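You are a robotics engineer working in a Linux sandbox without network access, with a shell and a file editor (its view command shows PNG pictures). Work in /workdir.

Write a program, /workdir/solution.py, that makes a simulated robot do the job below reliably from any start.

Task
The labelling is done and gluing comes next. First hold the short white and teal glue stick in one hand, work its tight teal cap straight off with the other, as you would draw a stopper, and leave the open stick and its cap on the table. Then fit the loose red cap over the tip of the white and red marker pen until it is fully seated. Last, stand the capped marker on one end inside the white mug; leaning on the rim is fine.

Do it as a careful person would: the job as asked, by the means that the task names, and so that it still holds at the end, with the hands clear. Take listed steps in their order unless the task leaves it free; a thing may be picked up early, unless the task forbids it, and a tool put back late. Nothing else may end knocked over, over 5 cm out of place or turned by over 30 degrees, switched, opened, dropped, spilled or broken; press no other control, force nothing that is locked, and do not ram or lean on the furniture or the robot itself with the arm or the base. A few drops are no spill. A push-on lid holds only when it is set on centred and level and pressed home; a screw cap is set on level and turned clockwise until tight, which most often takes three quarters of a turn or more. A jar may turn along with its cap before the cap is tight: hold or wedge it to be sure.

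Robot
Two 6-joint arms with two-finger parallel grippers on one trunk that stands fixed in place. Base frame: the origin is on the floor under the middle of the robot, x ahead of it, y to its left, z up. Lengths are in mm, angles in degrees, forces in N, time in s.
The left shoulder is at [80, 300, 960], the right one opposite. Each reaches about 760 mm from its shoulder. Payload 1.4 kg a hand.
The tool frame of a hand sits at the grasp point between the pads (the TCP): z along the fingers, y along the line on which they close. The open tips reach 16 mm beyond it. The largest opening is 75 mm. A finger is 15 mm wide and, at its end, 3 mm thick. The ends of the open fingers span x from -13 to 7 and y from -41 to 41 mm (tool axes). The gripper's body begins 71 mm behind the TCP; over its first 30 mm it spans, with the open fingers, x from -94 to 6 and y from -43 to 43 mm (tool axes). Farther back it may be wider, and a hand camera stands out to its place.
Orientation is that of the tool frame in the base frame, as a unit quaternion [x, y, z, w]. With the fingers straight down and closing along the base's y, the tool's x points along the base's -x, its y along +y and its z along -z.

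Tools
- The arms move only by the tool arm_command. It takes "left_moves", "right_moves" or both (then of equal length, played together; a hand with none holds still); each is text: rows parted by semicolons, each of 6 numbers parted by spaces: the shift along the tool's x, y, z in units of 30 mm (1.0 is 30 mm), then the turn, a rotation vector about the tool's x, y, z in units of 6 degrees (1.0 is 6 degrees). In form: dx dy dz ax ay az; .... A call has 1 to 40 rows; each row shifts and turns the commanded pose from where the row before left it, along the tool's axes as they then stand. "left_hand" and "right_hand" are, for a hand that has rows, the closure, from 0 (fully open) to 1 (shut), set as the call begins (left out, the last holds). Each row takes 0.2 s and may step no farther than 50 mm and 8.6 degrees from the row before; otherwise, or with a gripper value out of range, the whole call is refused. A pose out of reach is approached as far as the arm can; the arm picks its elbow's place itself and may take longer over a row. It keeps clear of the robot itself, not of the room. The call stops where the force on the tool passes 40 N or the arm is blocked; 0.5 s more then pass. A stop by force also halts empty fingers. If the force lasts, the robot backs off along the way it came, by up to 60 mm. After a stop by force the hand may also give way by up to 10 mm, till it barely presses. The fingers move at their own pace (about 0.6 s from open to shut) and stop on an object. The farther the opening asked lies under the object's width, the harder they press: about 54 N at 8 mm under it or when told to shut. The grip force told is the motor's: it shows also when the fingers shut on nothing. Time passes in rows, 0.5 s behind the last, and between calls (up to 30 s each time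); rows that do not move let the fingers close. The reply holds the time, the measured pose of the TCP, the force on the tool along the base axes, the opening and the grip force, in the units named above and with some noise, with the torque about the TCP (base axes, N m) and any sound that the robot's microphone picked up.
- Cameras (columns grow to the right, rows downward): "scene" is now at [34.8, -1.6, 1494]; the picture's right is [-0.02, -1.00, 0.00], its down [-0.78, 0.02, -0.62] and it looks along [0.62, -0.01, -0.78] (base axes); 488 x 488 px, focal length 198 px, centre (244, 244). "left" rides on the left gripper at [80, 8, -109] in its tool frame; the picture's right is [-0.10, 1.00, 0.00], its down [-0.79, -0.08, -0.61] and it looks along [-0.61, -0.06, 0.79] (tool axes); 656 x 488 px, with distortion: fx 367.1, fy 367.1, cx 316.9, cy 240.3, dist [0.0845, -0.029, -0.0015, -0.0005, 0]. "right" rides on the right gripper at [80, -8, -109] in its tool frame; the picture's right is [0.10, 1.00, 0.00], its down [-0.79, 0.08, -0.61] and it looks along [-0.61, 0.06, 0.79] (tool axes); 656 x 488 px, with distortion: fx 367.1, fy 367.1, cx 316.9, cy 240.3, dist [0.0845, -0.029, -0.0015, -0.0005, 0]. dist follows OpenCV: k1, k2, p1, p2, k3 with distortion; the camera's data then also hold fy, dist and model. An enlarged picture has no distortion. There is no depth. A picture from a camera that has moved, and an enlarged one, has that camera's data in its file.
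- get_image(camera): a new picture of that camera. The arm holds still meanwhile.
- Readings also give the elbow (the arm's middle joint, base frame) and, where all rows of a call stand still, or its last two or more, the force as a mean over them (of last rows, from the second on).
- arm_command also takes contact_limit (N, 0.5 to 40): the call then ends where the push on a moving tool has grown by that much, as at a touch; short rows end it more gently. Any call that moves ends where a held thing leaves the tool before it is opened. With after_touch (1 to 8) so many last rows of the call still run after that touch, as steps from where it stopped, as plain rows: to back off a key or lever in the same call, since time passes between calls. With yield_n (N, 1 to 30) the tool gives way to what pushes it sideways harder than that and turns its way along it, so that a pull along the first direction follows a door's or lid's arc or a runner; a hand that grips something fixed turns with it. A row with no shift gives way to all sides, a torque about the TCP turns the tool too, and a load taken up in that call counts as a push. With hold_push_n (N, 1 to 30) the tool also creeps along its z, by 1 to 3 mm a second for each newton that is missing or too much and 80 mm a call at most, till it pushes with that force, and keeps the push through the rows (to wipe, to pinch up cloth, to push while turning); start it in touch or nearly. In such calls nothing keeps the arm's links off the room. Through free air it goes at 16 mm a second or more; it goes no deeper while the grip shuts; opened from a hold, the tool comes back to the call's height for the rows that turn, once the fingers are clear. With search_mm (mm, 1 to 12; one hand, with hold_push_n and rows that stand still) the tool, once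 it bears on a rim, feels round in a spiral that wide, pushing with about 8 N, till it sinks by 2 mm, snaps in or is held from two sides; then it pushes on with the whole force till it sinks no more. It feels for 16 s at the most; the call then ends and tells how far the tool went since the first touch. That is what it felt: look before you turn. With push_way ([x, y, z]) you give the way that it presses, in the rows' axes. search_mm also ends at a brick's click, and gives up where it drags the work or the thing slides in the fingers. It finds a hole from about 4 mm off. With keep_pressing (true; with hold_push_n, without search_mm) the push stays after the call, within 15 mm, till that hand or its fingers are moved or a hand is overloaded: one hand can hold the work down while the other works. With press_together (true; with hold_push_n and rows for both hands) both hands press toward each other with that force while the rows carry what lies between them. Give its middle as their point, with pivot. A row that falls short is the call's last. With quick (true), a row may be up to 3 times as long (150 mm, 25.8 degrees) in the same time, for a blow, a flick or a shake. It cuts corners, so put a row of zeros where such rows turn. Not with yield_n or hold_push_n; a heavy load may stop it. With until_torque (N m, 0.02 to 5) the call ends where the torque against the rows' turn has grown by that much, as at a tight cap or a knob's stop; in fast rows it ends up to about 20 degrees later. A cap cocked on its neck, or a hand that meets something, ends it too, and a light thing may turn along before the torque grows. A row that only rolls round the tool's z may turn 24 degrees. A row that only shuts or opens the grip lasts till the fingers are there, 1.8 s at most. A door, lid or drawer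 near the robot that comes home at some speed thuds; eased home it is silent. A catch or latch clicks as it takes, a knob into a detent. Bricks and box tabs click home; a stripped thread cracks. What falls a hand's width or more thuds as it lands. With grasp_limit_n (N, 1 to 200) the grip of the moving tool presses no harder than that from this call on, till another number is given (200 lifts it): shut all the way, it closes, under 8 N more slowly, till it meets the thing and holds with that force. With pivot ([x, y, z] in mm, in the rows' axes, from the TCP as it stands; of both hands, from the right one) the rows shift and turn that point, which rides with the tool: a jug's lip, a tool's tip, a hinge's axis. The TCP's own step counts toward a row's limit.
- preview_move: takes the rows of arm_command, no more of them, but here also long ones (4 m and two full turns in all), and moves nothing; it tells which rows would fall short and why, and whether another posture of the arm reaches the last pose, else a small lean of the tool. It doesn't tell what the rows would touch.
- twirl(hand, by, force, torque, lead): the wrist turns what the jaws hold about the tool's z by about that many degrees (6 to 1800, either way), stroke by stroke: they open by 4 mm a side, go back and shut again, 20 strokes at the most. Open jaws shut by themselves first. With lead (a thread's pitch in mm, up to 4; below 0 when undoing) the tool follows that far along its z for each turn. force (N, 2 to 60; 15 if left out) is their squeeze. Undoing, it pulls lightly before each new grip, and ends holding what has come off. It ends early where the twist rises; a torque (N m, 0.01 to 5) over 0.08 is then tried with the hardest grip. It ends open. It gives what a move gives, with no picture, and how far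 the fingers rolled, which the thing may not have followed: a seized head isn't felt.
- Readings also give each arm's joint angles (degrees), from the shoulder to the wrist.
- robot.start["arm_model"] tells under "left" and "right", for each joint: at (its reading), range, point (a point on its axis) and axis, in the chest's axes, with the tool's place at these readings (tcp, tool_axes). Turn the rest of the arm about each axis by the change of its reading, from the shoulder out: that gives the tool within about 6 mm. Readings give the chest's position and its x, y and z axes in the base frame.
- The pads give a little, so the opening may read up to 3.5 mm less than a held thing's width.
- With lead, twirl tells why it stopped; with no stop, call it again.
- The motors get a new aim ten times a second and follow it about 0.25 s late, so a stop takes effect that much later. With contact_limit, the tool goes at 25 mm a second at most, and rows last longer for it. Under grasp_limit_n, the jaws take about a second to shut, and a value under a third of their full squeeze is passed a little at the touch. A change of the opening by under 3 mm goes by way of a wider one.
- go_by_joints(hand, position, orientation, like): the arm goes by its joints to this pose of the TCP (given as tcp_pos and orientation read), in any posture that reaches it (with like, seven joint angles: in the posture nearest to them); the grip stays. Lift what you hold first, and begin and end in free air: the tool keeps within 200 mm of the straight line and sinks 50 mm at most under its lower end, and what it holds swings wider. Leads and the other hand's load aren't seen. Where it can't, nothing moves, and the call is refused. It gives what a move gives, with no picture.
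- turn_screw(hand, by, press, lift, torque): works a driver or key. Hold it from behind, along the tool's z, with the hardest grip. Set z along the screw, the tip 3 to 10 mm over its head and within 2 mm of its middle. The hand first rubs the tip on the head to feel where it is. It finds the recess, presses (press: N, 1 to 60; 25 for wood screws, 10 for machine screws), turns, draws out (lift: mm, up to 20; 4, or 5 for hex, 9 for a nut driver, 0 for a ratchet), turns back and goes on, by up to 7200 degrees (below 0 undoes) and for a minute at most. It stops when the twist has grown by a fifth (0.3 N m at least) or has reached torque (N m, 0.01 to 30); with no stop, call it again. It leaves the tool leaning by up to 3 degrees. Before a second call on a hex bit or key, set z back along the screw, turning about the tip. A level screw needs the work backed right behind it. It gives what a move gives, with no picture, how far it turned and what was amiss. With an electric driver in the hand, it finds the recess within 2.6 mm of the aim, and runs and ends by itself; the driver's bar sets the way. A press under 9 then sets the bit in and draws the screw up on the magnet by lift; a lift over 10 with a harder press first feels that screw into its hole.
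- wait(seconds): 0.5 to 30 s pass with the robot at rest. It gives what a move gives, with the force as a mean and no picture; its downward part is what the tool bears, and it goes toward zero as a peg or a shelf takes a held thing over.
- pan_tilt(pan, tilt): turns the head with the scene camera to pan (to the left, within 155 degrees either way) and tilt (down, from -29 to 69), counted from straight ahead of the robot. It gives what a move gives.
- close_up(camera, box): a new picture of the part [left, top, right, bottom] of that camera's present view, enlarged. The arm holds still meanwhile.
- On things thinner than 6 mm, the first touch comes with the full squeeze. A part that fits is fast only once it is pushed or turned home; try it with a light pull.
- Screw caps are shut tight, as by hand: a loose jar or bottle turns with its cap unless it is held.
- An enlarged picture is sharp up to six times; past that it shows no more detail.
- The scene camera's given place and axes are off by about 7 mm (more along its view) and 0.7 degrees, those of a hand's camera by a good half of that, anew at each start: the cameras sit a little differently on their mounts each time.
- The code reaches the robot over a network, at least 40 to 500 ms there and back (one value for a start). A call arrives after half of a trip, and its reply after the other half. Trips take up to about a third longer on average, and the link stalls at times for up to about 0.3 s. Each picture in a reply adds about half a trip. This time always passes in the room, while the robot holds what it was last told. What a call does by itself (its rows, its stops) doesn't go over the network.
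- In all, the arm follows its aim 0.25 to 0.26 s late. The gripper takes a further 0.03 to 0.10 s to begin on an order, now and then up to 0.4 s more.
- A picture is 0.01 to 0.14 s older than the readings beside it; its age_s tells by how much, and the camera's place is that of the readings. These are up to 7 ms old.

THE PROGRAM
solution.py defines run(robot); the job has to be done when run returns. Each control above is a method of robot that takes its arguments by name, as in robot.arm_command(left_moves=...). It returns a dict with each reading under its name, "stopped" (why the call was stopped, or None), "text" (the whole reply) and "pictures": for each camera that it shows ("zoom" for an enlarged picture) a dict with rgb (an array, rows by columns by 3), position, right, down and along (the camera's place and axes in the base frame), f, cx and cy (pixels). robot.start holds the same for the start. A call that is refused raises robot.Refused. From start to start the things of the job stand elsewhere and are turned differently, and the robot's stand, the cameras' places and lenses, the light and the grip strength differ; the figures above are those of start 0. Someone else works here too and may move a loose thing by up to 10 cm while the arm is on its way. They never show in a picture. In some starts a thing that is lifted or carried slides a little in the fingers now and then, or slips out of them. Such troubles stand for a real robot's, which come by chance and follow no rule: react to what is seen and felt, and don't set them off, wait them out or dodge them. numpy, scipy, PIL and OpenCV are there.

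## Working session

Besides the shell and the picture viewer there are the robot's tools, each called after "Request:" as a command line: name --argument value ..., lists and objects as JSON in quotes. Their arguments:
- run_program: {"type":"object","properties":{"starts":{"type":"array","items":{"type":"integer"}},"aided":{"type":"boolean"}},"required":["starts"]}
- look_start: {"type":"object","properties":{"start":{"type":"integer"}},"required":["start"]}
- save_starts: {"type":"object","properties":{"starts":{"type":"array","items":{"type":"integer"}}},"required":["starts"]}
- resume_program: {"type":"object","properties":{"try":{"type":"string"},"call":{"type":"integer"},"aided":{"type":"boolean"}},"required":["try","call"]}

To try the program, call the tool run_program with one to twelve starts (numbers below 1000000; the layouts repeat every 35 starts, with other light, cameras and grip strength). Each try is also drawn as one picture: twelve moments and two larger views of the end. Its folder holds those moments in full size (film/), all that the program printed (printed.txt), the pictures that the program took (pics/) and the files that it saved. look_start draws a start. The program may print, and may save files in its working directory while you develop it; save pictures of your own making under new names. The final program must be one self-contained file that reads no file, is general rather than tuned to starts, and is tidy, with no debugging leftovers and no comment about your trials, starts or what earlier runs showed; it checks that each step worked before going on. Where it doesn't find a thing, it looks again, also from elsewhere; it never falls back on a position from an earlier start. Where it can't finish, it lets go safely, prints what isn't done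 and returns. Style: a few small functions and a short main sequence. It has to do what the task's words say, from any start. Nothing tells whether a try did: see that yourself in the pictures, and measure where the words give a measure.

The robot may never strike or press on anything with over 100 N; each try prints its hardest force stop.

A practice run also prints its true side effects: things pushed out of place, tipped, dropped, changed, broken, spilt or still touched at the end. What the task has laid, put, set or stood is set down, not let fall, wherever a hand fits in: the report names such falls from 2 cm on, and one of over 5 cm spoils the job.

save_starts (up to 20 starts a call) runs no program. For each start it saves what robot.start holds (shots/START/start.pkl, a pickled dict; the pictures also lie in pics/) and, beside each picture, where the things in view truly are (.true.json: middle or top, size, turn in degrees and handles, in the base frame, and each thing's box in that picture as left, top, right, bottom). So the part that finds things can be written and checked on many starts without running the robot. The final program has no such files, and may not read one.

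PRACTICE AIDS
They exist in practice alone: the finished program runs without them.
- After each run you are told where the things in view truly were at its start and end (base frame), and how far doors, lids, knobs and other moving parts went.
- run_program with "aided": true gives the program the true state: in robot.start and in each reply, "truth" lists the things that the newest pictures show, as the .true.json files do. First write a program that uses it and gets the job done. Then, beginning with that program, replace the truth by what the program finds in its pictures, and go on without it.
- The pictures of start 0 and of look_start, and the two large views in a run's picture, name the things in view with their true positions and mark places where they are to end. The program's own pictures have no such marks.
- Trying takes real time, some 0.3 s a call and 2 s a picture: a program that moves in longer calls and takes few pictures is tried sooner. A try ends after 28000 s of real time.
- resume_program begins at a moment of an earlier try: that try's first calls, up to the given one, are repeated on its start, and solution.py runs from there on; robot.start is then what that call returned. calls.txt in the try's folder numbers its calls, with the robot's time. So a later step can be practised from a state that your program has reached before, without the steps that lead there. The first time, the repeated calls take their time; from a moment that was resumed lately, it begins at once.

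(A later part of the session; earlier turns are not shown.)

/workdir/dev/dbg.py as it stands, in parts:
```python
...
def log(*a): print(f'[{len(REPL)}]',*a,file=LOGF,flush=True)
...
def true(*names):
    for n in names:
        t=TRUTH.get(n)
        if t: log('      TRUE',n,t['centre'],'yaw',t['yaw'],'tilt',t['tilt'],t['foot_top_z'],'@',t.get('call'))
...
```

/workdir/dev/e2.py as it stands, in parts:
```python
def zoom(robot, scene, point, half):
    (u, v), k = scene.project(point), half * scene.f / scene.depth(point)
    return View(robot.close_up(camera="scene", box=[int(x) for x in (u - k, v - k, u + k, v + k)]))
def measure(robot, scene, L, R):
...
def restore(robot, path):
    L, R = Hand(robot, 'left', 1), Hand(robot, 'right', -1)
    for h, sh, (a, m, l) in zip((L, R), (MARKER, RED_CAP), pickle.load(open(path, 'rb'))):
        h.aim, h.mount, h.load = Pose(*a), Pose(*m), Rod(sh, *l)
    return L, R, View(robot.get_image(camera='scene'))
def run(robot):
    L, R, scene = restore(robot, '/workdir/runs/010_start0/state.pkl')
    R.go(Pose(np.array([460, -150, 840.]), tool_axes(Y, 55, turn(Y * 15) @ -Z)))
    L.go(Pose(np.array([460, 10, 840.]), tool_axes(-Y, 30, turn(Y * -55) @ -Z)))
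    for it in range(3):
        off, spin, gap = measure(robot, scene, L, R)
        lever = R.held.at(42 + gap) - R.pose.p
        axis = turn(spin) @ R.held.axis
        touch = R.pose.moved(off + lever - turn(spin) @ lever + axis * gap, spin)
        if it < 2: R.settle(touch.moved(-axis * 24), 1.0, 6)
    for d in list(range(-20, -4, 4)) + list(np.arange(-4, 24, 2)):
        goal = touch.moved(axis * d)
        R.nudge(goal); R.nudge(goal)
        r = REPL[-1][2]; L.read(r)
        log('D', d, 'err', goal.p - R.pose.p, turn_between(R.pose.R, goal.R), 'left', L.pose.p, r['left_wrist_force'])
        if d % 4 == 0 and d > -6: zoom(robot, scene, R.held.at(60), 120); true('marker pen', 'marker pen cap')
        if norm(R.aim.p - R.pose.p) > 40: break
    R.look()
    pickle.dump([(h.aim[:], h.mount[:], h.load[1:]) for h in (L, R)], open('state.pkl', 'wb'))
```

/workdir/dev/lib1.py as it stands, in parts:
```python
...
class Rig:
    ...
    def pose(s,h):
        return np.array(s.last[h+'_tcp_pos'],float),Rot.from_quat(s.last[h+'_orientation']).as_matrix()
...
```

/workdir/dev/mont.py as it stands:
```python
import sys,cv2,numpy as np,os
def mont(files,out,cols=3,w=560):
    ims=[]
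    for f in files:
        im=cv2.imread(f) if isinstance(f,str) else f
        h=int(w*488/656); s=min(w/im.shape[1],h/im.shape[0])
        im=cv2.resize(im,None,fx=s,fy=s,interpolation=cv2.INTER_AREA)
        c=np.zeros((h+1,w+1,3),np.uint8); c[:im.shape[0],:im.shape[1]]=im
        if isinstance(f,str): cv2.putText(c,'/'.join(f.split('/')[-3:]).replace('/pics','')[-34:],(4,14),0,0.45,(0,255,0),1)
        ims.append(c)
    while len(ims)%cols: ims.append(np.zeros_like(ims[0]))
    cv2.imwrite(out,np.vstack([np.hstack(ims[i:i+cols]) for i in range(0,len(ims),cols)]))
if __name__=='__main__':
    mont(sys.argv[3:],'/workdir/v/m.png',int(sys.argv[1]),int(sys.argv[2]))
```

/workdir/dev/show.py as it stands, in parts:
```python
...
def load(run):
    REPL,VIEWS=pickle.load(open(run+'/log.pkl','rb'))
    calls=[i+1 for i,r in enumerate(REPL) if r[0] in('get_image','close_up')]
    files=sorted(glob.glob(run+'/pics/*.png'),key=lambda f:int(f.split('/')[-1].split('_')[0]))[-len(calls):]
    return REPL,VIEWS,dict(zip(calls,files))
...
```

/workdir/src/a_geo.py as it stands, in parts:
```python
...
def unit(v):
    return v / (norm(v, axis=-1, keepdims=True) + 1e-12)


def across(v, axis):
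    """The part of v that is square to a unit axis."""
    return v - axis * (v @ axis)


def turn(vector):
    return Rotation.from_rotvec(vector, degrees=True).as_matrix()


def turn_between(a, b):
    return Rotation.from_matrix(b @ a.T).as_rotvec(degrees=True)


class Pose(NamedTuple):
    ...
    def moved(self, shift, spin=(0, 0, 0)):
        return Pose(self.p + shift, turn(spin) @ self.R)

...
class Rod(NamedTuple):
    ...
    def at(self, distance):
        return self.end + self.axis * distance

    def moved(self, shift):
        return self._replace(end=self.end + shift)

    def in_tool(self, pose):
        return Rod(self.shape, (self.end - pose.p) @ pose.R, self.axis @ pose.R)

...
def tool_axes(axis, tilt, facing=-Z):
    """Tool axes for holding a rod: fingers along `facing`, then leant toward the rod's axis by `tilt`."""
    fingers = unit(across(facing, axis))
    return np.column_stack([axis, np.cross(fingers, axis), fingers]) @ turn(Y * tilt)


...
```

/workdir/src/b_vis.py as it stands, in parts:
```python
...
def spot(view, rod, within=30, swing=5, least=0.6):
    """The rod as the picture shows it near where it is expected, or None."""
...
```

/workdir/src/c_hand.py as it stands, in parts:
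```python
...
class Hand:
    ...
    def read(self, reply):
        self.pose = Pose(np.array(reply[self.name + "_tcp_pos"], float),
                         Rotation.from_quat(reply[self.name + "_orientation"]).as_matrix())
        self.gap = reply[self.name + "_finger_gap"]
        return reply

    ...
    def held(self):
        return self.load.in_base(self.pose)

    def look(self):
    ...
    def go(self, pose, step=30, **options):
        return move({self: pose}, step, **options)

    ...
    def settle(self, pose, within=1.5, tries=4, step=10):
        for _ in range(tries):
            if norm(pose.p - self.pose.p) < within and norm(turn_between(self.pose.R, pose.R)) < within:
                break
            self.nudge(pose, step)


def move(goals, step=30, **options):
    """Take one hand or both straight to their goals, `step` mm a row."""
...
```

View /workdir/v/m.png

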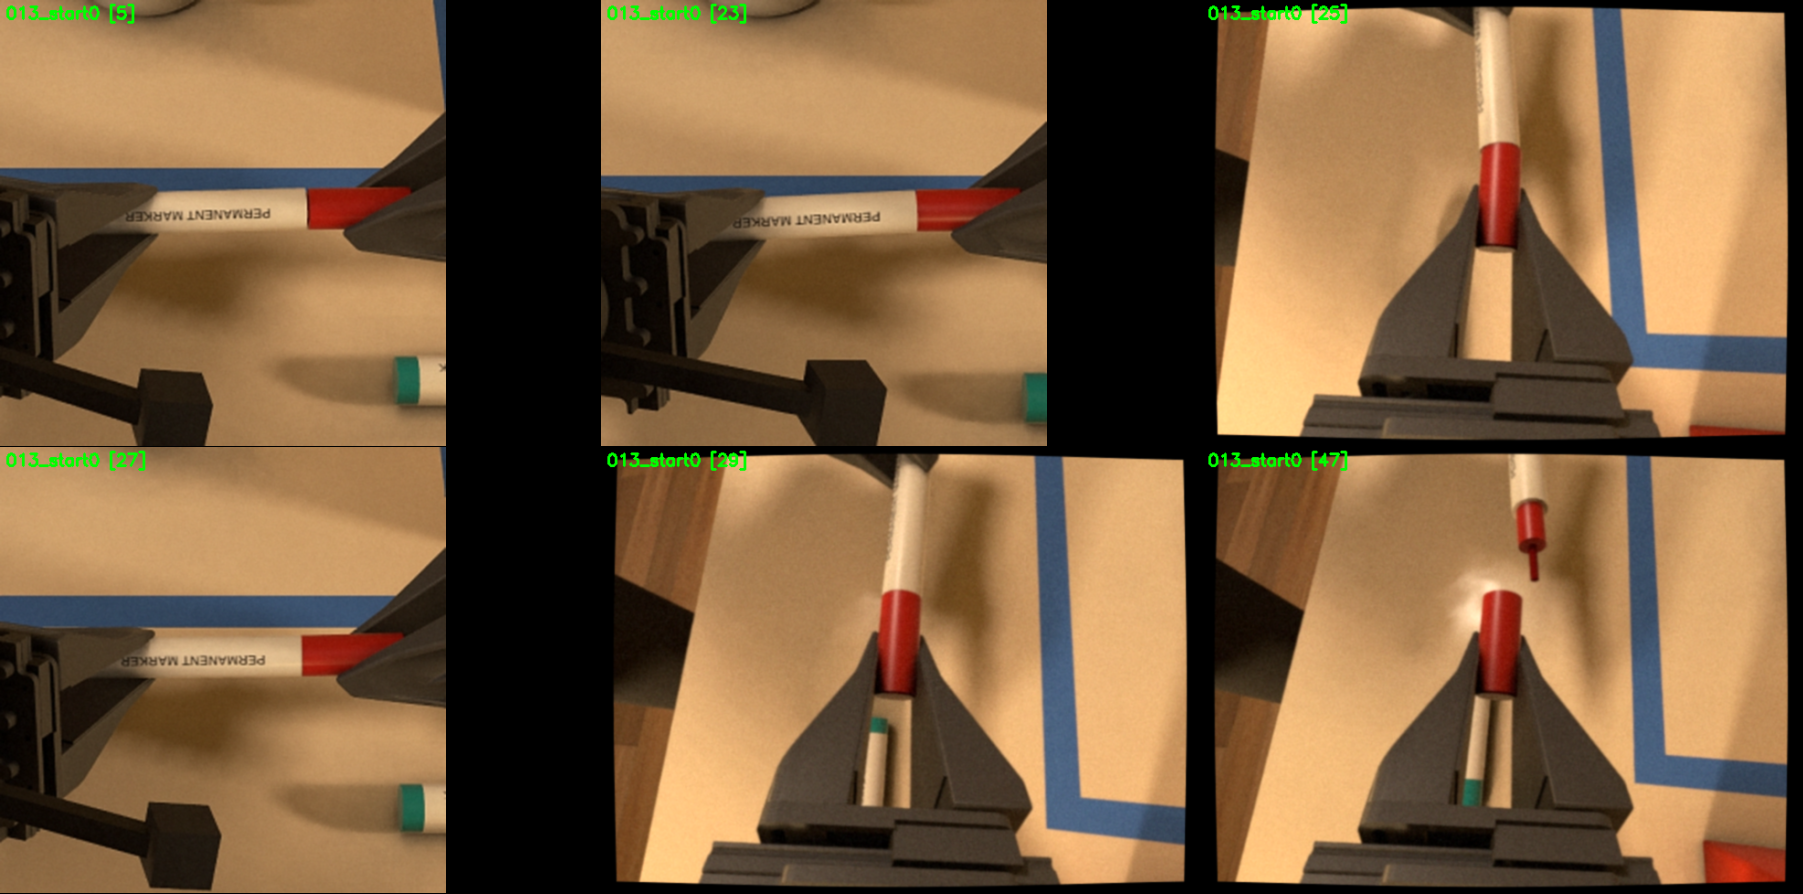

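```bash
cd /workdir && python3 - <<'EOF'
s=open('dev/e2.py').read()
s=s[:s.index('def run(')]+'''
def strain(L, R, way, sound, steps=14):
    start = {h: h.pose for h in (L, R)}
    for i in range(steps):
        drift = across(sum(h.pose.p - start[h].p for h in start) / 2, unit(way))
        r = move({h: h.aim.moved(-h.side * way - drift, 1.3*turn_between(h.pose.R, start[h].R)) for h in start}, 3)
        if sound in str(r.get('heard')): return True
def run(robot):
    L, R, scene = restore(robot, '/workdir/runs/010_start0/state.pkl')
    def dist():
        zoom(robot, scene, R.held.at(60), 90)
        log('DIST %.1f' % norm(np.subtract(TRUTH['marker pen']['centre'], TRUTH['marker pen cap']['centre']))); true('marker pen','marker pen cap')
    for bias in ([0,0,0],[2.5,0,0],[0,0,-3],[-4,0,0],[0,0,4]):
        move({R:Pose(np.array([460, -150, 840.]), tool_axes(Y, 55, turn(Y * 15) @ -Z)), L:Pose(np.array([460, 10, 840.]), tool_axes(-Y, 30, turn(Y * -55) @ -Z))},10)
        R.load = spot(R.look(), R.held, least=.3).in_tool(R.pose); log('LOAD', R.load[1:])
        for it in range(3):
            off, spin, gap = measure(robot, scene, L, R)
            lever = R.held.at(42 + gap) - R.pose.p
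            axis = turn(spin) @ R.held.axis
            touch = R.pose.moved(off + bias + lever - turn(spin) @ lever + axis * gap, spin)
            R.settle(touch.moved(-axis * (24 if it < 2 else 6)), 1.0, 5)
        log('BIAS', bias); measure(robot, scene, L, R)
        R.go(R.aim.moved(axis * 28), 3); L.read(REPL[-1][2]); dist()
        ok = strain(L, R, axis * 3, 'snap'); dist()
        move({h: h.pose for h in (L, R)}, 5)
        strain(L, R, -axis * 3, 'pop', 10)
'''
open('dev/e4.py','w').write(s)
EOF
cat src/a_geo.py src/b_vis.py src/c_hand.py dev/e4.py dev/dbg.py > solution.py
```

```text
(no output)
```

Request:
resume_program --try "010_start0" --call 48 --aided true

```text
start 0: the program ran to its end; ended at 336 s after 268 calls; force stops 0; side effects: marker is still touched; marker/cap is still touched; picture: runs/014_start0/film.png
truly, at the start (base frame, mm): glue stick middle [430.0, -141.0, 760.0], turned 0.0 degrees; marker pen middle [431.0, 3.0, 758.0], turned 0.0 degrees; mug middle [667.0, -6.0, 797.0], turned -126.0 degrees; rechargeable cell middle [579.0, 310.0, 760.0], turned -90.0 degrees; rechargeable cell middle [613.0, 310.0, 760.0], turned 90.0 degrees; left robot wheel middle [570.0, -594.0, 779.0], turned to -0.0 degrees (shut 0.0, open 360.0); cell tray middle [630.0, 310.0, 755.0], turned -90.0 degrees; glue stick cap middle [430.0, -174.0, 760.0], turned 0.0 degrees; rechargeable cell middle [647.0, 310.0, 760.0], turned -90.0 degrees; wheeled robot middle [590.0, -647.0, 814.0], turned -140.0 degrees
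truly, at the end (base frame, mm): glue stick middle [430.0, -141.0, 760.0], turned 0.0 degrees; marker pen middle [472.0, 6.0, 838.0], turned 3.0 degrees; mug middle [667.0, -6.0, 797.0], turned -126.0 degrees; marker pen cap middle [469.0, -108.0, 850.0], turned 174.0 degrees; glue stick cap middle [430.0, -174.0, 760.0], turned 0.0 degrees; obstacle block middle [610.0, -202.0, 795.0], turned 0.0 degrees; blue usb stick middle [748.0, -186.0, 754.0], turned -174.0 degrees; rechargeable cell middle [613.0, 310.0, 760.0], turned 90.0 degrees; cell tray middle [630.0, 310.0, 755.0], turned -90.0 degrees; rechargeable cell middle [647.0, 310.0, 760.0], turned -90.0 degrees; rechargeable cell middle [681.0, 310.0, 760.0], turned 90.0 degrees; red usb stick middle [808.0, -181.0, 754.0], turned -174.0 degrees; cell tester middle [819.0, 295.0, 764.0], turned -84.0 degrees
truly, parts that move: left robot wheel turns from 0 (shut) to 360 (open) degrees: -0 at the start, -0 to -0 on the way, -0 at the end
```

```bash
cd /workdir && r=$(ls -d runs/* | tail -1); cat $r/trace.txt | cut -c1-150 | grep -v -e "fit " -e settle -e "mv l strain" | awk '/MEAS/{m=2;print;next} /TRUE/{if(m>0){m--;next}} {print}' | sed 's/_run_code<_run_module_as_main//; s/gap 1[56].*//'
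```

```text
[4]  mv r  at [ 459.1 -147.9  842.6] lead [ 0.9 -2.1 -2.6] [-0.4  0.2  0. ] F [-1.8, 2.1, 1.4] 
[4]  mv l  at [461.5  10.1 843.5] lead [-1.5 -0.1 -3.5] [ 0.5 -0.2  0.1] F [0.8, -0.7, 2.5] 
[6] LOAD (array([-9.65, -0.21, -5.85]), array([0.6 , 0.01, 0.8 ]))
[9] MEAS off [ 0.8   0.13 -5.02] ang [-1.75  0.21 -5.75] gap 41.9
[17] MEAS off [-1.92  0.11  1.85] ang [-0.78  0.1   1.58] gap 24.4
[25] MEAS off [ 0.93 -0.08 -2.17] ang [ 1.05 -0.04 -1.48] gap 23.1
[29] BIAS [0, 0, 0]
[32] MEAS off [ 0.35 -0.05 -0.73] ang [-0.6   0.14  1.85] gap 6.4
[33]  mv r _run_code at [468.6 -95.4 840. ] lead [-5.25 10.76  5.78] [ 0.3 -0.3  1.3] F [5.0, -4.4, -1.1] 
[34] DIST 71.1
[34]       TRUE marker pen [468.0, -22.0, 843.0] yaw 3.0 tilt 90 [831.0, 855.0] @ 34
[34]       TRUE marker pen cap [472.0, -93.0, 843.0] yaw 177.0 tilt 88 [831.0, 856.0] @ 34
[35]  mv r strain<_run_code at [469.5 -94.1 839.2] lead [-6.17 12.45  6.37] [ 0.6 -0.1  1.5] F [4.3, -4.9, -1.8] 
[36]  mv r strain<_run_code at [463.4 -82.7 838.9] lead [-0.94  4.1   7.33] [ 1.  -0.2  0.4] F [3.0, -2.4, -2.5] 
[37]  mv r strain<_run_code at [466.8 -82.3 838. ] lead [-0.69  6.78  8.91] [ 1.3 -0.1  0.3] F [2.9, -3.6, -1.2] 
[38]  mv r strain<_run_code at [468.5 -82.4 838.6] lead [-1.38 10.    9.77] [ 1.7 -0.2  0.9] F [-5.4, -3.7, -1.1] 
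[39]  mv r strain<_run_code at [469.6 -82.4 839.4] lead [-3.27 13.06  9.83] [ 2.2 -0.2  1.7] F [-3.0, -4.4, -1.5] 
[40]  mv r strain<_run_code at [471.4 -82.  841.4] lead [-6.91 15.67  8.  ] [2.7 0.3 1.8] F [-1.0, -4.8, -0.2] 
[41]  mv r strain<_run_code at [471.1 -82.  839.8] lead [-9.9  18.53  7.79] [3.2 1.2 1.7] F [2.3, -6.6, 0.4] 
[42]  mv r strain<_run_code at [467.9 -81.5 835.6] lead [-9.59 21.   11.68] [3.8 0.9 2.3] F [3.1, -7.4, -0.5] 
[43]  mv r strain<_run_code at [467.8 -81.4 836.5] lead [-9.58 24.15 14.24] [4.3 0.3 2.9] F [-3.2, -8.2, -0.7] 
[44]  mv r strain<_run_code at [469.5 -80.8 838.2] lead [-11.42  26.76  15.33] [4.7 0.3 3.3] F [-2.0, -8.9, -0.9] 
[45]  mv r strain<_run_code at [469.8 -80.5 838.4] lead [-13.41  29.54  16.31] [5.  0.6 3.5] F [-1.5, -10.1, -0.5] 
[46]  mv r strain<_run_code at [469.5 -80.2 838.5] lead [-14.89  32.31  17.24] [5.4 0.9 3.6] F [-6.1, -10.9, 1.0] 
[47]  mv r strain<_run_code at [469.6 -79.7 838.5] lead [-16.58  34.88  18.22] [5.8 1.2 3.7] F [-1.8, -12.4, 0.5] 
[48]  mv r strain<_run_code at [470.3 -79.1 838.4] lead [-18.82  37.35  19.38] [6.  1.3 4.1] F [3.9, -13.9, 0.0] 
[49] DIST 52.0
[49]       TRUE marker pen [472.0, -28.0, 840.0] yaw 3.0 tilt 90 [828.0, 852.0] @ 49
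[49]       TRUE marker pen cap [474.0, -80.0, 840.0] yaw 176.0 tilt 87 [828.0, 853.0] @ 49
[50]  mv l  at [466.7  11.5 835. ] lead [-0.6 -3.1  2.4] [-0.5 -0.3 -0.4] F [0.9, 0.6, 0.0] 
[50]  mv r  at [470.5 -82.8 835. ] lead [-0.2  3.7  3.4] [0.7 0.  0.4] F [-0.1, -1.9, -0.7] 
[51]  mv r strain<_run_code at [469.2 -84.1 835. ] lead [1.12 2.01 3.61] [0.6 0.1 0.1] F [-2.0, -0.1, -1.3] 
[52]  mv r strain<_run_code at [468.9 -85.3 835.1] lead [2.34 0.23 3.79] [ 0.4 -0.2 -0.2] F [-2.6, -1.0, -0.2] 
[53]  mv r strain<_run_code at [469.1 -86.  835.1] lead [ 2.9  -2.06  4.05] [ 0.1 -0.6 -0.2] F [3.1, 0.1, -1.0] 
[54]  mv r strain<_run_code at [468.7 -86.2 835.5] lead [ 4.02 -4.85  3.86] [-0.5 -0.7 -0.4] F [4.2, 1.1, -1.2] 
[55]  mv r strain<_run_code at [468.1 -87.8 835.9] lead [ 5.64 -6.26  3.3 ] [-1.1 -0.9 -0.6] F [0.1, 1.5, -2.6] 
[56]  mv r strain<_run_code at [470.6 -93.6 834.3] lead [ 4.51 -3.48  4.63] [-0.8 -1.2 -0.4] F [1.0, 1.1, -2.0] 
[57]  mv r strain<_run_code at [472.  -98.2 834.8] lead [ 2.43 -1.82  5.19] [-0.3 -0.8  0.1] F [3.6, 0.6, -3.3] 
[58]  mv r strain<_run_code at [ 470.1 -101.5  837.7] lead [ 2.59 -1.37  4.54] [ 0.1 -0.3 -0.1] F [-1.5, 1.4, -0.7] 
[59]  mv r strain<_run_code at [ 470.2 -104.8  837.7] lead [ 2.41 -1.1   4.28] [ 0.5 -0.4 -0.2] F [-1.2, 0.8, -1.1] 
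[60]  mv r strain<_run_code at [ 470.1 -108.2  838.6] lead [ 2.57 -0.71  3.41] [ 0.4 -0.4 -0.3] F [-3.0, 1.2, -1.1] 
[61]  mv r  at [ 458.4 -147.9  841.2] lead [ 1.6 -2.1 -1.2] [ 0.7  0.3 -0. ] F [-3.6, 1.8, 1.2] 
[61]  mv l  at [459.5  13.1 839. ] lead [ 0.5 -3.1  1. ] [-0.3 -0.2  0. ] F [-3.0, 1.8, 0.7] 
[63] LOAD (array([-9.9 , -0.1 , -5.81]), array([0.61, 0.02, 0.8 ]))
[66] MEAS off [-0.71  0.2  -7.16] ang [-2.5   0.14 -3.11] gap 45.2
[74] MEAS off [-2.52  0.07  3.56] ang [ 0.09 -0.02 -0.75] gap 24.3
[79] MEAS off [-2.64 -0.    0.78] ang [-0.53  0.04  1.08] gap 24.1
[83] BIAS [2.5, 0, 0]
[86] MEAS off [-2.53 -0.1  -1.49] ang [ 0.91 -0.02 -1.65] gap 5.8
[87]  mv r _run_code at [468.8 -92.9 834.2] lead [-6.61 13.29  2.21] [0.8 0.5 1.2] F [3.6, -5.9, -1.2] 
[88] DIST 71.3
[88]       TRUE marker pen [467.0, -20.0, 838.0] yaw 2.0 tilt 90 [826.0, 851.0] @ 88
[88]       TRUE marker pen cap [473.0, -91.0, 838.0] yaw -178.0 tilt 91 [826.0, 850.0] @ 88
[89]  mv r strain<_run_code at [470.2 -91.  832.8] lead [-8.09 14.39  3.52] [0.9 0.6 1.5] F [4.4, -4.9, -0.9] 
[90]  mv r strain<_run_code at [470.4 -89.8 831.1] lead [-9.35 16.2   6.45] [1.2 0.5 2.2] F [5.4, -6.4, -2.1] 
[91]  mv r strain<_run_code at [468.9 -89.7 832.2] lead [-9.09 19.15  7.94] [1.9 0.1 2.6] F [0.9, -7.4, -1.8] 
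[92]  mv r strain<_run_code at [469.1 -89.  832.3] lead [-9.62 21.5   9.94] [2.5 0.2 2.7] F [2.2, -6.6, -1.0] 
[93]  mv r strain<_run_code at [468.8 -88.3 831.9] lead [-10.17  23.84  12.67] [3.1 0.3 2.8] F [4.4, -8.7, -1.7] 
[94]  mv r strain<_run_code at [468.  -88.  830.8] lead [-10.23  26.61  16.64] [3.8 0.2 3. ] F [0.6, -7.6, -1.9] 
[95]  mv r strain<_run_code at [467.9 -87.4 831.2] lead [-10.79  29.1   19.9 ] [ 4.5 -0.3  3.4] F [4.7, -9.4, -3.5] 
[96]  mv r strain<_run_code at [467.7 -86.7 831.9] lead [-11.32  31.48  22.8 ] [ 5.  -0.6  3.6] F [4.5, -10.8, -3.1] 
[97]  mv r strain<_run_code at [469.  -85.8 833.9] lead [-13.4   33.65  23.84] [ 5.6 -0.4  4. ] F [5.3, -12.0, -3.4] 
[98]  mv r strain<_run_code at [468.6 -85.5 835.1] lead [-14.99  36.34  23.97] [6.1 0.1 4.1] F [0.1, -11.6, -1.1] 
[99]  mv r strain<_run_code at [468.8 -84.6 834.9] lead [-17.29  38.4   24.45] [6.7 0.3 4.4] F [6.4, -12.8, -3.7] 
[100]  mv r strain<_run_code at [468.  -84.3 834.8] lead [-18.8   41.06  25.06] [7.1 0.6 4.8] F [1.3, -13.9, -1.9] 
[101]  mv r strain<_run_code at [468.2 -83.5 835.2] lead [-20.91  43.23  25.22] [7.6 1.  5.1] F [7.0, -16.3, -4.0] 
[102]  mv r strain<_run_code at [467.5 -83.2 834.8] lead [-22.14  45.89  25.92] [8.  1.  5.4] F [-0.4, -16.1, -2.1] 
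[103] DIST 70.0
[103]       TRUE marker pen [473.0, -15.0, 835.0] yaw 3.0 tilt 91 [822.0, 848.0] @ 103
[103]       TRUE marker pen cap [473.0, -85.0, 837.0] yaw -180.0 tilt 90 [825.0, 849.0] @ 103
[104]  mv l  at [467.4  24.  830.6] lead [-0.7 -3.4  2.5] [-0.5 -0.5 -0.6] F [-0.9, 1.9, 0.4] 
[104]  mv r  at [467.5 -88.1 830.8] lead [0.  4.9 4. ] [0.7 0.1 0.3] F [-1.1, -0.8, -1.0] 
[105]  mv r strain<_run_code at [466.8 -89.2 831.1] lead [0.77 3.   3.78] [ 0.9 -0.1  0.4] F [-0.5, -0.3, -2.4] 
[106]  mv r strain<_run_code at [466.5 -90.8 832.3] lead [1.41 1.61 2.48] [ 1.  -0.4  0.1] F [-1.4, 0.0, -0.3] 
[107]  mv r strain<_run_code at [467.3 -91.9 831.6] lead [ 0.95 -0.32  2.13] [ 1.  -0.2 -0.3] F [0.3, 1.1, -0.6] 
[108]  mv r strain<_run_code at [467.  -94.  831.2] lead [ 2.03 -1.19  2.78] [ 0.7 -0.1 -0.3] F [0.1, -0.3, -0.6] 
[109]  mv r strain<_run_code at [465.9 -96.1 832.1] lead [ 4.16 -2.05  2.76] [ 0.2 -0.4 -0.3] F [-2.8, 1.8, -0.8] 
[110]  mv r strain<_run_code at [467.3 -99.6 832.3] lead [ 4.5  -1.5   2.77] [-0.1 -0.6 -0.1] F [-1.9, 0.4, -0.7] 
[111]  mv r strain<_run_code at [ 468.8 -102.   836.5] lead [ 3.41 -2.09 -1.51] [-0.4 -0.4 -0.3] F [-2.9, 1.5, -0.6] 
[112]  mv r strain<_run_code at [ 470.5 -104.9  835.6] lead [ 0.74 -2.27 -2.31] [-0.7  0.  -0.2] F [0.3, 0.2, 0.3] 
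[113]  mv r strain<_run_code at [ 468.7 -108.1  835.4] lead [ 1.15 -2.11 -2.35] [-0.9  0.1  0.1] F [-0.4, 1.3, 0.1] 
[114]  mv r strain<_run_code at [ 467.4 -110.7  835.7] lead [ 2.12 -2.58 -4.92] [-0.8  0.1 -0. ] F [-5.1, -0.6, 0.9] 
[115]  mv r  at [ 460.4 -148.7  843.7] lead [-0.4 -1.3 -3.7] [ 0.8  0.6 -0.2] F [-0.4, 1.1, 1.4] 
[115]  mv l  at [457.6  10.6 838.7] lead [ 2.4 -0.6  1.3] [-0.3 -0.2  0.1] F [-1.1, 0.6, 0.3] 
[117] LOAD (array([-10.23,  -0.12,  -6.13]), array([0.63, 0.01, 0.77]))
[120] MEAS off [-5.24  0.71 -9.6 ] ang [-1.61  0.29 -4.31] gap 42.8
[128] MEAS off [-0.56  0.11  4.26] ang [-0.02  0.01  0.39] gap 24.3
[133] MEAS off [-1.27  0.08  3.82] ang [-0.49  0.03  1.22] gap 24.0
[137] BIAS [0, 0, -3]
[140] MEAS off [0.19 0.   1.21] ang [ 0.46  0.   -0.68] gap 6.2
[141]  mv r _run_code at [463.3 -94.2 832.8] lead [-4.91 13.68  4.82] [ 0.6 -0.1  1.7] F [1.8, -5.4, -1.4] 
[142] DIST 71.0
[142]       TRUE marker pen [466.0, -21.0, 839.0] yaw 2.0 tilt 90 [827.0, 851.0] @ 142
[142]       TRUE marker pen cap [467.0, -92.0, 837.0] yaw 180.0 tilt 90 [825.0, 849.0] @ 142
[143]  mv r strain<_run_code at [464.2 -92.1 831.9] lead [-5.83 14.58  5.72] [0.9 0.2 1.8] F [4.0, -5.2, -2.1] 
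[144]  mv r strain<_run_code at [463.9 -91.  831.3] lead [-6.47 16.47  7.52] [ 1.4 -0.   2.3] F [2.3, -4.6, -1.2] 
[145]  mv r strain<_run_code at [463.9 -90.  829.9] lead [-7.41 18.47 10.82] [ 2.2 -0.3  2.7] F [3.1, -6.5, -2.3] 
[146]  mv r strain<_run_code at [462.8 -89.3 830.5] lead [-7.36 20.76 13.98] [ 3.1 -0.4  2.8] F [-0.6, -7.5, -0.9] 
[147]  mv r strain<_run_code at [463.6 -88.6 831.1] lead [-8.61 23.05 16.78] [ 3.9 -0.3  3.1] F [5.5, -9.6, -3.3] 
[148]  mv r strain<_run_code at [462.8 -87.9 831.9] lead [-9.07 25.34 18.98] [ 4.5 -0.2  3.3] F [-0.1, -8.6, -2.3] 
[149]  mv r strain<_run_code at [463.2 -87.8 832.4] lead [-10.38  28.23  20.58] [ 5.2 -0.3  3.4] F [3.6, -9.3, -2.3] 
[150]  mv r strain<_run_code at [464.2 -87.1 832.7] lead [-12.49  30.52  22.14] [5.6 0.1 3.6] F [5.4, -11.3, -3.2] 
[151]  mv r strain<_run_code at [463.5 -86.6 833.5] lead [-13.56  33.01  22.99] [6.  0.3 3.9] F [1.4, -11.7, -1.8] 
[152]  mv r strain<_run_code at [464.4 -85.8 834. ] lead [-16.02  35.2   23.59] [6.3 0.2 4.4] F [9.7, -13.3, -5.5] 
[153]  mv r strain<_run_code at [464.1 -85.5 834. ] lead [-17.74  37.88  24.45] [6.6 0.2 5. ] F [3.5, -13.0, -3.1] 
[154]  mv r strain<_run_code at [464.  -85.  833.9] lead [-19.51  40.37  25.4 ] [6.9 0.2 5.5] F [2.7, -14.5, -2.9] 
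[155]  mv r strain<_run_code at [464.2 -84.9 834.9] lead [-21.53  43.25  25.3 ] [7.2 0.2 5.8] F [1.3, -15.2, -2.3] 
[156]  mv r strain<_run_code at [465.3 -84.2 834.6] lead [-24.7   45.54  25.91] [7.5 0.6 6.1] F [6.3, -16.2, -3.1] 
[157] DIST 70.0
[157]       TRUE marker pen [471.0, -16.0, 835.0] yaw 3.0 tilt 90 [823.0, 848.0] @ 157
[157]       TRUE marker pen cap [470.0, -86.0, 837.0] yaw 179.0 tilt 89 [824.0, 849.0] @ 157
[158]  mv l  at [465.6  22.6 829.9] lead [-0.8 -3.5  3. ] [-0.7 -0.3 -0.7] F [0.4, 1.3, 1.5] 
[158]  mv r  at [466.4 -89.1 830.6] lead [-1.1  4.9  4. ] [0.7 0.2 0.8] F [3.7, -1.2, -1.4] 
[159]  mv r strain<_run_code at [465.7 -89.5 830.5] lead [-0.38  2.3   4.1 ] [0.8 0.  0.6] F [0.8, -0.9, -1.5] 
[160]  mv r strain<_run_code at [464.1 -91.2 830.3] lead [1.7 1.  4.4] [ 0.8 -0.3  0.1] F [3.5, 0.5, -1.5] 
[161]  mv r strain<_run_code at [464.4 -92.3 830.2] lead [ 3.12 -0.88  5.2 ] [ 0.8 -0.6 -0.2] F [2.3, -0.2, -1.7] 
[162]  mv r strain<_run_code at [464.7 -95.6 829.8] lead [ 4.24 -0.57  6.35] [ 0.8 -0.8 -0.3] F [-0.3, 0.3, -1.5] 
[163]  mv r strain<_run_code at [464.7 -98.1 830. ] lead [ 5.07 -1.07  7.14] [ 0.7 -0.8 -0.3] F [-0.7, 0.5, -1.8] 
[164]  mv r strain<_run_code at [ 465.5 -101.9  831.5] lead [ 5.19 -0.26  6.59] [ 0.4 -0.8 -0.3] F [-1.6, 2.0, -0.8] 
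[165]  mv r strain<_run_code at [ 465.5 -104.3  832.9] lead [ 5.17 -0.86  4.59] [ 0.2 -1.  -0.2] F [-1.8, 1.1, -0.5] 
[166]  mv r strain<_run_code at [ 465.8 -107.1  832.8] lead [ 4.   -1.07  2.99] [ 0.1 -0.9 -0.1] F [0.7, 0.2, -1.0] 
[167]  mv r strain<_run_code at [ 466.3 -109.8  832.9] lead [ 2.72 -1.37  1.94] [-0.2 -0.4  0. ] F [-0.2, 0.3, -1.1] 
[168]  mv r strain<_run_code at [ 463.7 -112.5  833.1] lead [ 4.84 -1.68  1.19] [-0.2 -0.7 -0. ] F [-1.9, 0.9, -0.5] 
[169]  mv r  at [ 457.4 -149.   842.1] lead [ 2.6 -1.  -2.1] [ 0.6  0.1 -0.2] F [-4.2, 1.8, 1.5] 
[169]  mv l  at [459.9   9.7 841.9] lead [ 0.1  0.3 -1.9] [ 0.1  0.4 -0. ] F [-2.8, 1.4, 2.6] 
[171] LOAD (array([-11.19,  -0.04,  -4.56]), array([0.65, 0.01, 0.76]))
[174] MEAS off [ 0.25  0.3  -3.97] ang [-1.74  0.39 -4.28] gap 43.1
[179] MEAS off [ 3.85 -0.02  0.36] ang [ 0.02  0.01 -0.85] gap 25.9
[183] MEAS off [ 3.69 -0.01  0.23] ang [-0.18  0.01  0.81] gap 23.6
[187] BIAS [-4, 0, 0]
[190] MEAS off [ 5.38 -0.02 -1.65] ang [-2.09  0.    3.14] gap 5.2
[191]  mv r _run_code at [463.3 -95.5 843.4] lead [-3.06 13.97  7.75] [ 0.9 -0.3  1.5] F [3.5, -5.5, -1.8] 
[192] DIST 70.1
[192]       TRUE marker pen [470.0, -23.0, 846.0] yaw 3.0 tilt 89 [833.0, 859.0] @ 192
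[192]       TRUE marker pen cap [467.0, -93.0, 847.0] yaw 179.0 tilt 89 [835.0, 859.0] @ 192
[193]  mv r strain<_run_code at [464.4 -94.2 842.1] lead [-4.16 15.67  9.05] [ 1.2 -0.2  1.7] F [5.9, -6.3, -3.2] 
[194]  mv r strain<_run_code at [464.3 -93.3 841.1] lead [-4.7  17.77 11.41] [ 1.9 -0.1  2.1] F [2.6, -5.7, -2.4] 
[195]  mv r strain<_run_code at [464.9 -92.8 841.9] lead [-5.7  20.26 13.07] [ 2.9 -0.4  2.5] F [2.2, -6.9, -2.0] 
[196]  mv r strain<_run_code at [465.1 -92.3 842.1] lead [-6.69 22.76 14.74] [ 3.9 -0.5  2.9] F [-1.0, -7.0, -2.2] 
[197]  mv r strain<_run_code at [465.8 -91.7 842.4] lead [-8.59 25.16 16.3 ] [ 4.7 -0.   3.1] F [1.7, -7.6, -1.0] 
[198]  mv r strain<_run_code at [465.8 -91.3 842.7] lead [-10.24  27.75  17.71] [5.5 0.5 3.2] F [6.5, -9.5, -4.1] 
[199]  mv r strain<_run_code at [466. -91. 843.] lead [-12.03  30.45  18.98] [6.3 0.7 3.3] F [1.7, -9.5, -1.4] 
[200]  mv r strain<_run_code at [465.7 -90.8 843. ] lead [-13.48  33.25  20.29] [7.  0.9 3.4] F [1.9, -10.3, -1.5] 
[201]  mv r strain<_run_code at [465.9 -89.7 841.6] lead [-15.17  35.15  23.1 ] [7.3 1.2 3.9] F [6.6, -11.9, -3.0] 
[202]  mv r strain<_run_code at [465.5 -89.4 842.8] lead [-16.22  37.84  24.27] [7.4 1.  4.4] F [-1.4, -11.6, -1.6] 
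[203]  mv r strain<_run_code at [464.3 -89.3 842.6] lead [-16.31  40.74  25.99] [7.8 0.5 4.8] F [3.5, -13.7, -2.7] 
[204]  mv r strain<_run_code at [465.2 -88.7 843. ] lead [-17.65  43.14  27.45] [8.1 0.1 5.1] F [2.7, -14.1, -2.7] 
[205]  mv r strain<_run_code at [466.4 -87.3 841.6] lead [-19.95  44.73  30.47] [8.3 0.5 5.5] F [7.6, -16.9, -2.8] 
[206]  mv r strain<_run_code at [465.9 -87.  841.6] lead [-21.39  47.43  33.24] [8.4 0.9 5.9] F [3.1, -15.9, -4.2] 
[207] DIST 71.1
[207]       TRUE marker pen [473.0, -18.0, 840.0] yaw 3.0 tilt 90 [828.0, 853.0] @ 207
[207]       TRUE marker pen cap [471.0, -89.0, 843.0] yaw 178.0 tilt 89 [831.0, 855.0] @ 207
[208]  mv l  at [466.8  19.6 834.9] lead [-0.5 -2.8  2.5] [-0.6 -0.1 -0.3] F [-2.2, 2.5, 0.5] 
[208]  mv r  at [465.4 -92.5 837.7] lead [0.5 5.5 3.9] [1.  0.2 0.6] F [-1.9, -1.3, 0.1] 
[209]  mv r strain<_run_code at [465.  -93.3 837.8] lead [0.9  3.3  3.79] [1.  0.1 0.4] F [0.7, -0.2, -0.2] 
[210]  mv r strain<_run_code at [463.5 -94.7 836.3] lead [2.54 1.7  5.19] [ 1.  -0.1  0.1] F [2.9, 0.0, -1.2] 
[211]  mv r strain<_run_code at [462.5 -96.6 836.5] lead [4.59 0.6  5.88] [ 1.1 -0.6 -0.2] F [0.7, 0.5, -1.2] 
[212]  mv r strain<_run_code at [464.4 -98.9 836.3] lead [ 4.94 -0.11  7.52] [ 1.2 -0.8 -0.1] F [1.7, -0.2, -1.8] 
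[213]  mv r strain<_run_code at [ 464.4 -102.1  838.5] lead [5.54 0.09 6.86] [ 0.6 -0.7  0.1] F [0.0, 0.2, -2.6] 
[214]  mv r strain<_run_code at [ 464.2 -104.1  839.4] lead [ 5.88 -0.91  5.45] [-0.  -1.1  0.1] F [-1.0, 0.3, -2.6] 
[215]  mv r strain<_run_code at [ 465.3 -106.5  839. ] lead [ 5.43 -1.51  5.09] [-0.2 -1.1  0.2] F [3.3, 0.8, -1.3] 
[216]  mv r strain<_run_code at [ 465.8 -109.1  839.2] lead [ 3.98 -1.91  4.24] [-0.4 -0.6  0.2] F [4.5, 0.7, -1.9] 
[217]  mv r strain<_run_code at [ 463.3 -111.5  840.4] lead [ 5.53 -2.51  2.43] [-0.3 -0.6 -0.1] F [0.9, -0.1, -1.0] 
[218]  mv r strain<_run_code at [ 464.6 -115.3  840.2] lead [ 4.53 -1.7   2.03] [-0.1 -0.7 -0.1] F [-0.7, -0.5, -0.8] 
[219]  mv r  at [ 456.1 -149.4  842.7] lead [ 3.9 -0.6 -2.7] [ 0.7  0.2 -0.1] F [-4.0, 1.0, 1.7] 
[219]  mv l  at [459.6  11.2 842.2] lead [ 0.4 -1.2 -2.2] [0.3 0.8 0.1] F [-2.5, 2.6, 2.1] 
[221] LOAD (array([-11.09,   0.07,  -5.3 ]), array([0.66, 0.01, 0.75]))
[224] MEAS off [-0.69  0.35 -3.59] ang [-0.89  0.48 -4.89] gap 44.6
[230] MEAS off [-0.74  0.02 -3.58] ang [-0.22  0.    0.76] gap 25.8
[234] MEAS off [-0.05  0.02 -4.68] ang [ 0.65 -0.01 -0.16] gap 24.7
[237] BIAS [0, 0, 4]
[240] MEAS off [-0.48  0.01 -4.69] ang [-0.27  0.01  0.6 ] gap 5.6
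[241]  mv r _run_code at [466.7 -92.5 848.2] lead [-2.83 15.39  9.66] [ 1.4 -0.7  1.6] F [4.4, -5.4, -2.7] 
[242] DIST 70.3
[242]       TRUE marker pen [469.0, -20.0, 845.0] yaw 3.0 tilt 89 [832.0, 858.0] @ 242
[242]       TRUE marker pen cap [470.0, -90.0, 851.0] yaw 175.0 tilt 87 [838.0, 864.0] @ 242
[243]  mv r strain<_run_code at [467.5 -91.3 847.2] lead [-3.55 17.19 10.66] [ 1.8 -0.5  1.9] F [3.9, -5.5, -2.5] 
[244]  mv r strain<_run_code at [467.8 -90.7 847.1] lead [-4.34 19.61 12.07] [ 2.5 -0.5  2.4] F [2.1, -5.2, -2.9] 
[245]  mv r strain<_run_code at [467.7 -90.6 847.3] lead [-4.93 22.52 13.28] [ 3.4 -0.6  2.5] F [-5.0, -6.2, -0.6] 
[246]  mv r strain<_run_code at [468.7 -89.7 846.7] lead [-6.81 24.64 14.83] [ 4.3 -0.1  2.7] F [-0.9, -7.4, -2.5] 
[247]  mv r strain<_run_code at [468.7 -89.4 846.8] lead [-8.54 27.39 16.19] [5.2 0.3 2.8] F [-1.1, -8.5, -0.8] 
[248]  mv r strain<_run_code at [469.  -88.8 846.8] lead [-10.6   29.83  17.6 ] [6.  0.8 3.2] F [0.7, -9.2, -0.7] 
[249]  mv r strain<_run_code at [468.4 -88.7 846.1] lead [-11.87  32.78  19.71] [6.7 0.9 3.6] F [-2.2, -9.1, -0.2] 
[250]  mv r strain<_run_code at [468.  -88.2 845.4] lead [-12.83  35.31  22.42] [7.3 0.9 3.9] F [-2.7, -10.1, -1.0] 
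[251]  mv r strain<_run_code at [468.2 -87.8 845.7] lead [-14.14  37.94  24.73] [7.9 0.7 4.4] F [1.0, -11.0, -1.2] 
[252]  mv r strain<_run_code at [468.2 -87.4 846.3] lead [-15.45  40.57  26.49] [8.4 0.6 4.7] F [2.5, -12.7, -2.9] 
[253]  mv r strain<_run_code at [467.8 -87.2 846.5] lead [-16.35  43.4   28.25] [8.8 0.5 4.8] F [-2.0, -13.1, -2.2] 
[254]  mv r strain<_run_code at [468.6 -86.6 846.6] lead [-18.25  45.82  29.66] [9.3 0.5 5.1] F [1.6, -15.0, -2.9] 
[255]  mv r strain<_run_code at [468.9 -85.  845.8] lead [-20.2   47.27  31.77] [9.8 0.6 5.5] F [2.7, -15.5, -2.4] 
[256]  mv r strain<_run_code at [468.7 -84.6 846. ] lead [-21.96  49.91  33.63] [10.1  0.6  6.1] F [2.8, -17.0, -2.3] 
[257] DIST 69.2
[257]       TRUE marker pen [474.0, -17.0, 842.0] yaw 4.0 tilt 89 [830.0, 855.0] @ 257
[257]       TRUE marker pen cap [473.0, -86.0, 847.0] yaw 174.0 tilt 86 [834.0, 860.0] @ 257
[258]  mv l  at [468.3  21.9 836.5] lead [-0.7 -3.5  2.4] [-0.6 -0.3 -0.4] F [-0.6, 1.9, -0.1] 
[258]  mv r  at [467.7 -90.  840.7] lead [1.  5.4 5.3] [ 0.7 -0.1  0.7] F [1.8, -2.0, -0.8] 
[259]  mv r strain<_run_code at [467.3 -90.8 841.1] lead [1.32 3.2  4.89] [0.7 0.  0.4] F [2.1, 0.2, -1.1] 
[260]  mv r strain<_run_code at [466.7 -92.6 840.6] lead [1.95 2.   5.24] [0.7 0.  0. ] F [2.2, -0.2, -0.4] 
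[261]  mv r strain<_run_code at [465.3 -94.2 839.1] lead [3.7  0.59 6.83] [ 0.7  0.  -0.1] F [4.2, -0.2, -1.7] 
[262]  mv r strain<_run_code at [465.5 -97.9 840.4] lead [4.82 1.25 6.73] [ 0.7 -0.7  0.1] F [-1.5, 0.7, -1.1] 
[263]  mv r strain<_run_code at [ 466.8 -100.   840.7] lead [4.4  0.33 7.07] [ 0.7 -0.9  0.3] F [2.7, 1.4, -2.0] 
[264]  mv r strain<_run_code at [ 465.1 -103.2  841.1] lead [6.1  0.53 7.36] [ 0.6 -0.9 -0.1] F [-0.4, -0.3, -1.0] 
[265]  mv r strain<_run_code at [ 466.7 -106.2  842.7] lead [5.68 0.49 6.  ] [ 0.6 -0.6 -0.3] F [0.2, 0.2, -1.7] 
[266]  mv r strain<_run_code at [ 467.7 -108.3  843. ] lead [ 3.8  -0.38  5.25] [ 0.5 -0.3 -0. ] F [0.8, -0.2, -1.8] 
[267]  mv r strain<_run_code at [ 465.8 -111.6  843.3] lead [ 4.68 -0.06  4.99] [ 0.4 -0.7  0.3] F [0.1, 0.8, -1.4] 
[268]  mv r strain<_run_code at [ 467.  -114.6  846.3] lead [ 4.3  -0.08  1.74] [ 0.2 -0.4  0.1] F [-1.7, 1.6, -0.3] 
[268] real 692 s
```

```bash
cd /workdir && python3 - <<'EOF'
import pickle
R,V=pickle.load(open('runs/013_start0/log.pkl','rb'))
for i,(n,kw,r) in enumerate(R[:33]):
    if n=='close_up':
        T={t['name']:t for t in r['truth']}; a,b=T['marker pen'],T['marker pen cap']
        print(i+1,a['centre'],a['yaw'],a['tilt'],b['centre'],b['yaw'],b['tilt'],R[i-1][2]['right_wrist_force'],R[i-1][2]['right_wrist_torque'])
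print(R[25][2]['text'])
EOF
python3 dev/show.py runs/014_start0 31 32 34 49 139 140
```

```text
5 [464.0, -26.0, 841.0] 2.0 90 [465.0, -80.0, 841.0] -179.0 90 [2.9, -3.5, -0.8] [0.1, 0.04, 0.02]
7 [465.0, -26.0, 839.0] 2.0 90 [466.0, -79.0, 839.0] 180.0 89 [2.4, -5.0, 0.4] [0.15, -0.02, 0.04]
9 [467.0, -25.0, 838.0] 3.0 90 [469.0, -78.0, 838.0] 179.0 89 [1.5, -6.1, -0.3] [0.14, 0.01, 0.01]
11 [469.0, -26.0, 836.0] 3.0 91 [471.0, -79.0, 836.0] 178.0 88 [3.1, -6.2, -1.1] [0.18, 0.02, 0.05]
13 [471.0, -26.0, 833.0] 3.0 91 [473.0, -78.0, 833.0] 176.0 88 [3.4, -8.5, -1.3] [0.21, 0.03, 0.11]
15 [473.0, -26.0, 831.0] 4.0 91 [476.0, -79.0, 831.0] 176.0 87 [1.7, -9.7, -1.6] [0.29, 0.02, 0.21]
17 [474.0, -26.0, 830.0] 4.0 91 [476.0, -79.0, 830.0] 175.0 87 [1.9, -10.7, -0.5] [0.34, 0.05, 0.19]
19 [475.0, -25.0, 828.0] 4.0 91 [478.0, -77.0, 829.0] 174.0 86 [1.8, -10.9, -0.7] [0.34, 0.0, 0.22]
21 [477.0, -24.0, 826.0] 4.0 90 [479.0, -76.0, 827.0] 173.0 86 [3.1, -11.6, -1.9] [0.34, -0.08, 0.22]
23 [478.0, -22.0, 824.0] 3.0 89 [480.0, -75.0, 825.0] 172.0 85 [4.3, -12.6, -2.1] [0.31, 0.0, 0.16]
27 [461.0, -23.0, 832.0] 1.0 87 [460.0, -75.0, 834.0] 177.0 88 [-1.0, 2.8, -1.3] [-0.28, -0.08, -0.54]
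31 [460.0, -24.0, 834.0] 1.0 88 [460.0, -76.0, 836.0] 178.0 88 [-1.0, 2.3, -0.5] [-0.36, -0.05, -0.51]
33 [458.0, -25.0, 836.0] 1.0 88 [458.0, -77.0, 838.0] 179.0 89 [-1.7, 3.5, -0.5] [-0.32, -0.1, -0.51]
clock: 135.9
left_tcp_pos: [461.2, 16.8, 826.8]
left_orientation: [-0.542, 0.688, -0.457, 0.156]
left_wrist_force: [0.6, -2.8, -0.6]
left_wrist_torque: [0.26, 0.15, 0.56]
left_finger_gap: 15.6
left_gripper_force: 53.2
left_joint angles: [29.3, 36.3, 0.0, 133.1, -47.1, 87.0, 107.5]
left_elbow: [214.0, 214.1, 1173.0]
right_tcp_pos: [457.3, -80.1, 830.8]
right_orientation: [0.681, 0.592, 0.199, -0.382]
right_wrist_force: [-1.0, 2.8, -1.3]
right_wrist_torque: [-0.28, -0.08, -0.54]
right_finger_gap: 16.0
right_gripper_force: 53.7
right_joint angles: [8.9, 51.3, 0.0, 88.4, 46.1, 39.3, 104.2]
right_elbow: [283.1, -264.9, 1125.1]
left joints allow a turn about the tool's z of: [230.0, -10.0]
right joints allow a turn about the tool's z of: [10.0, -230.0]
chest position: [-0.1, -0.1, 960.0]
chest axes: [[1.0, 0.0, 0.0], [0.0, 1.0, 0.0], [0.0, 0.0, 1.0]]
head pan, tilt: [-0.1, 55.0]
heard: snap
```

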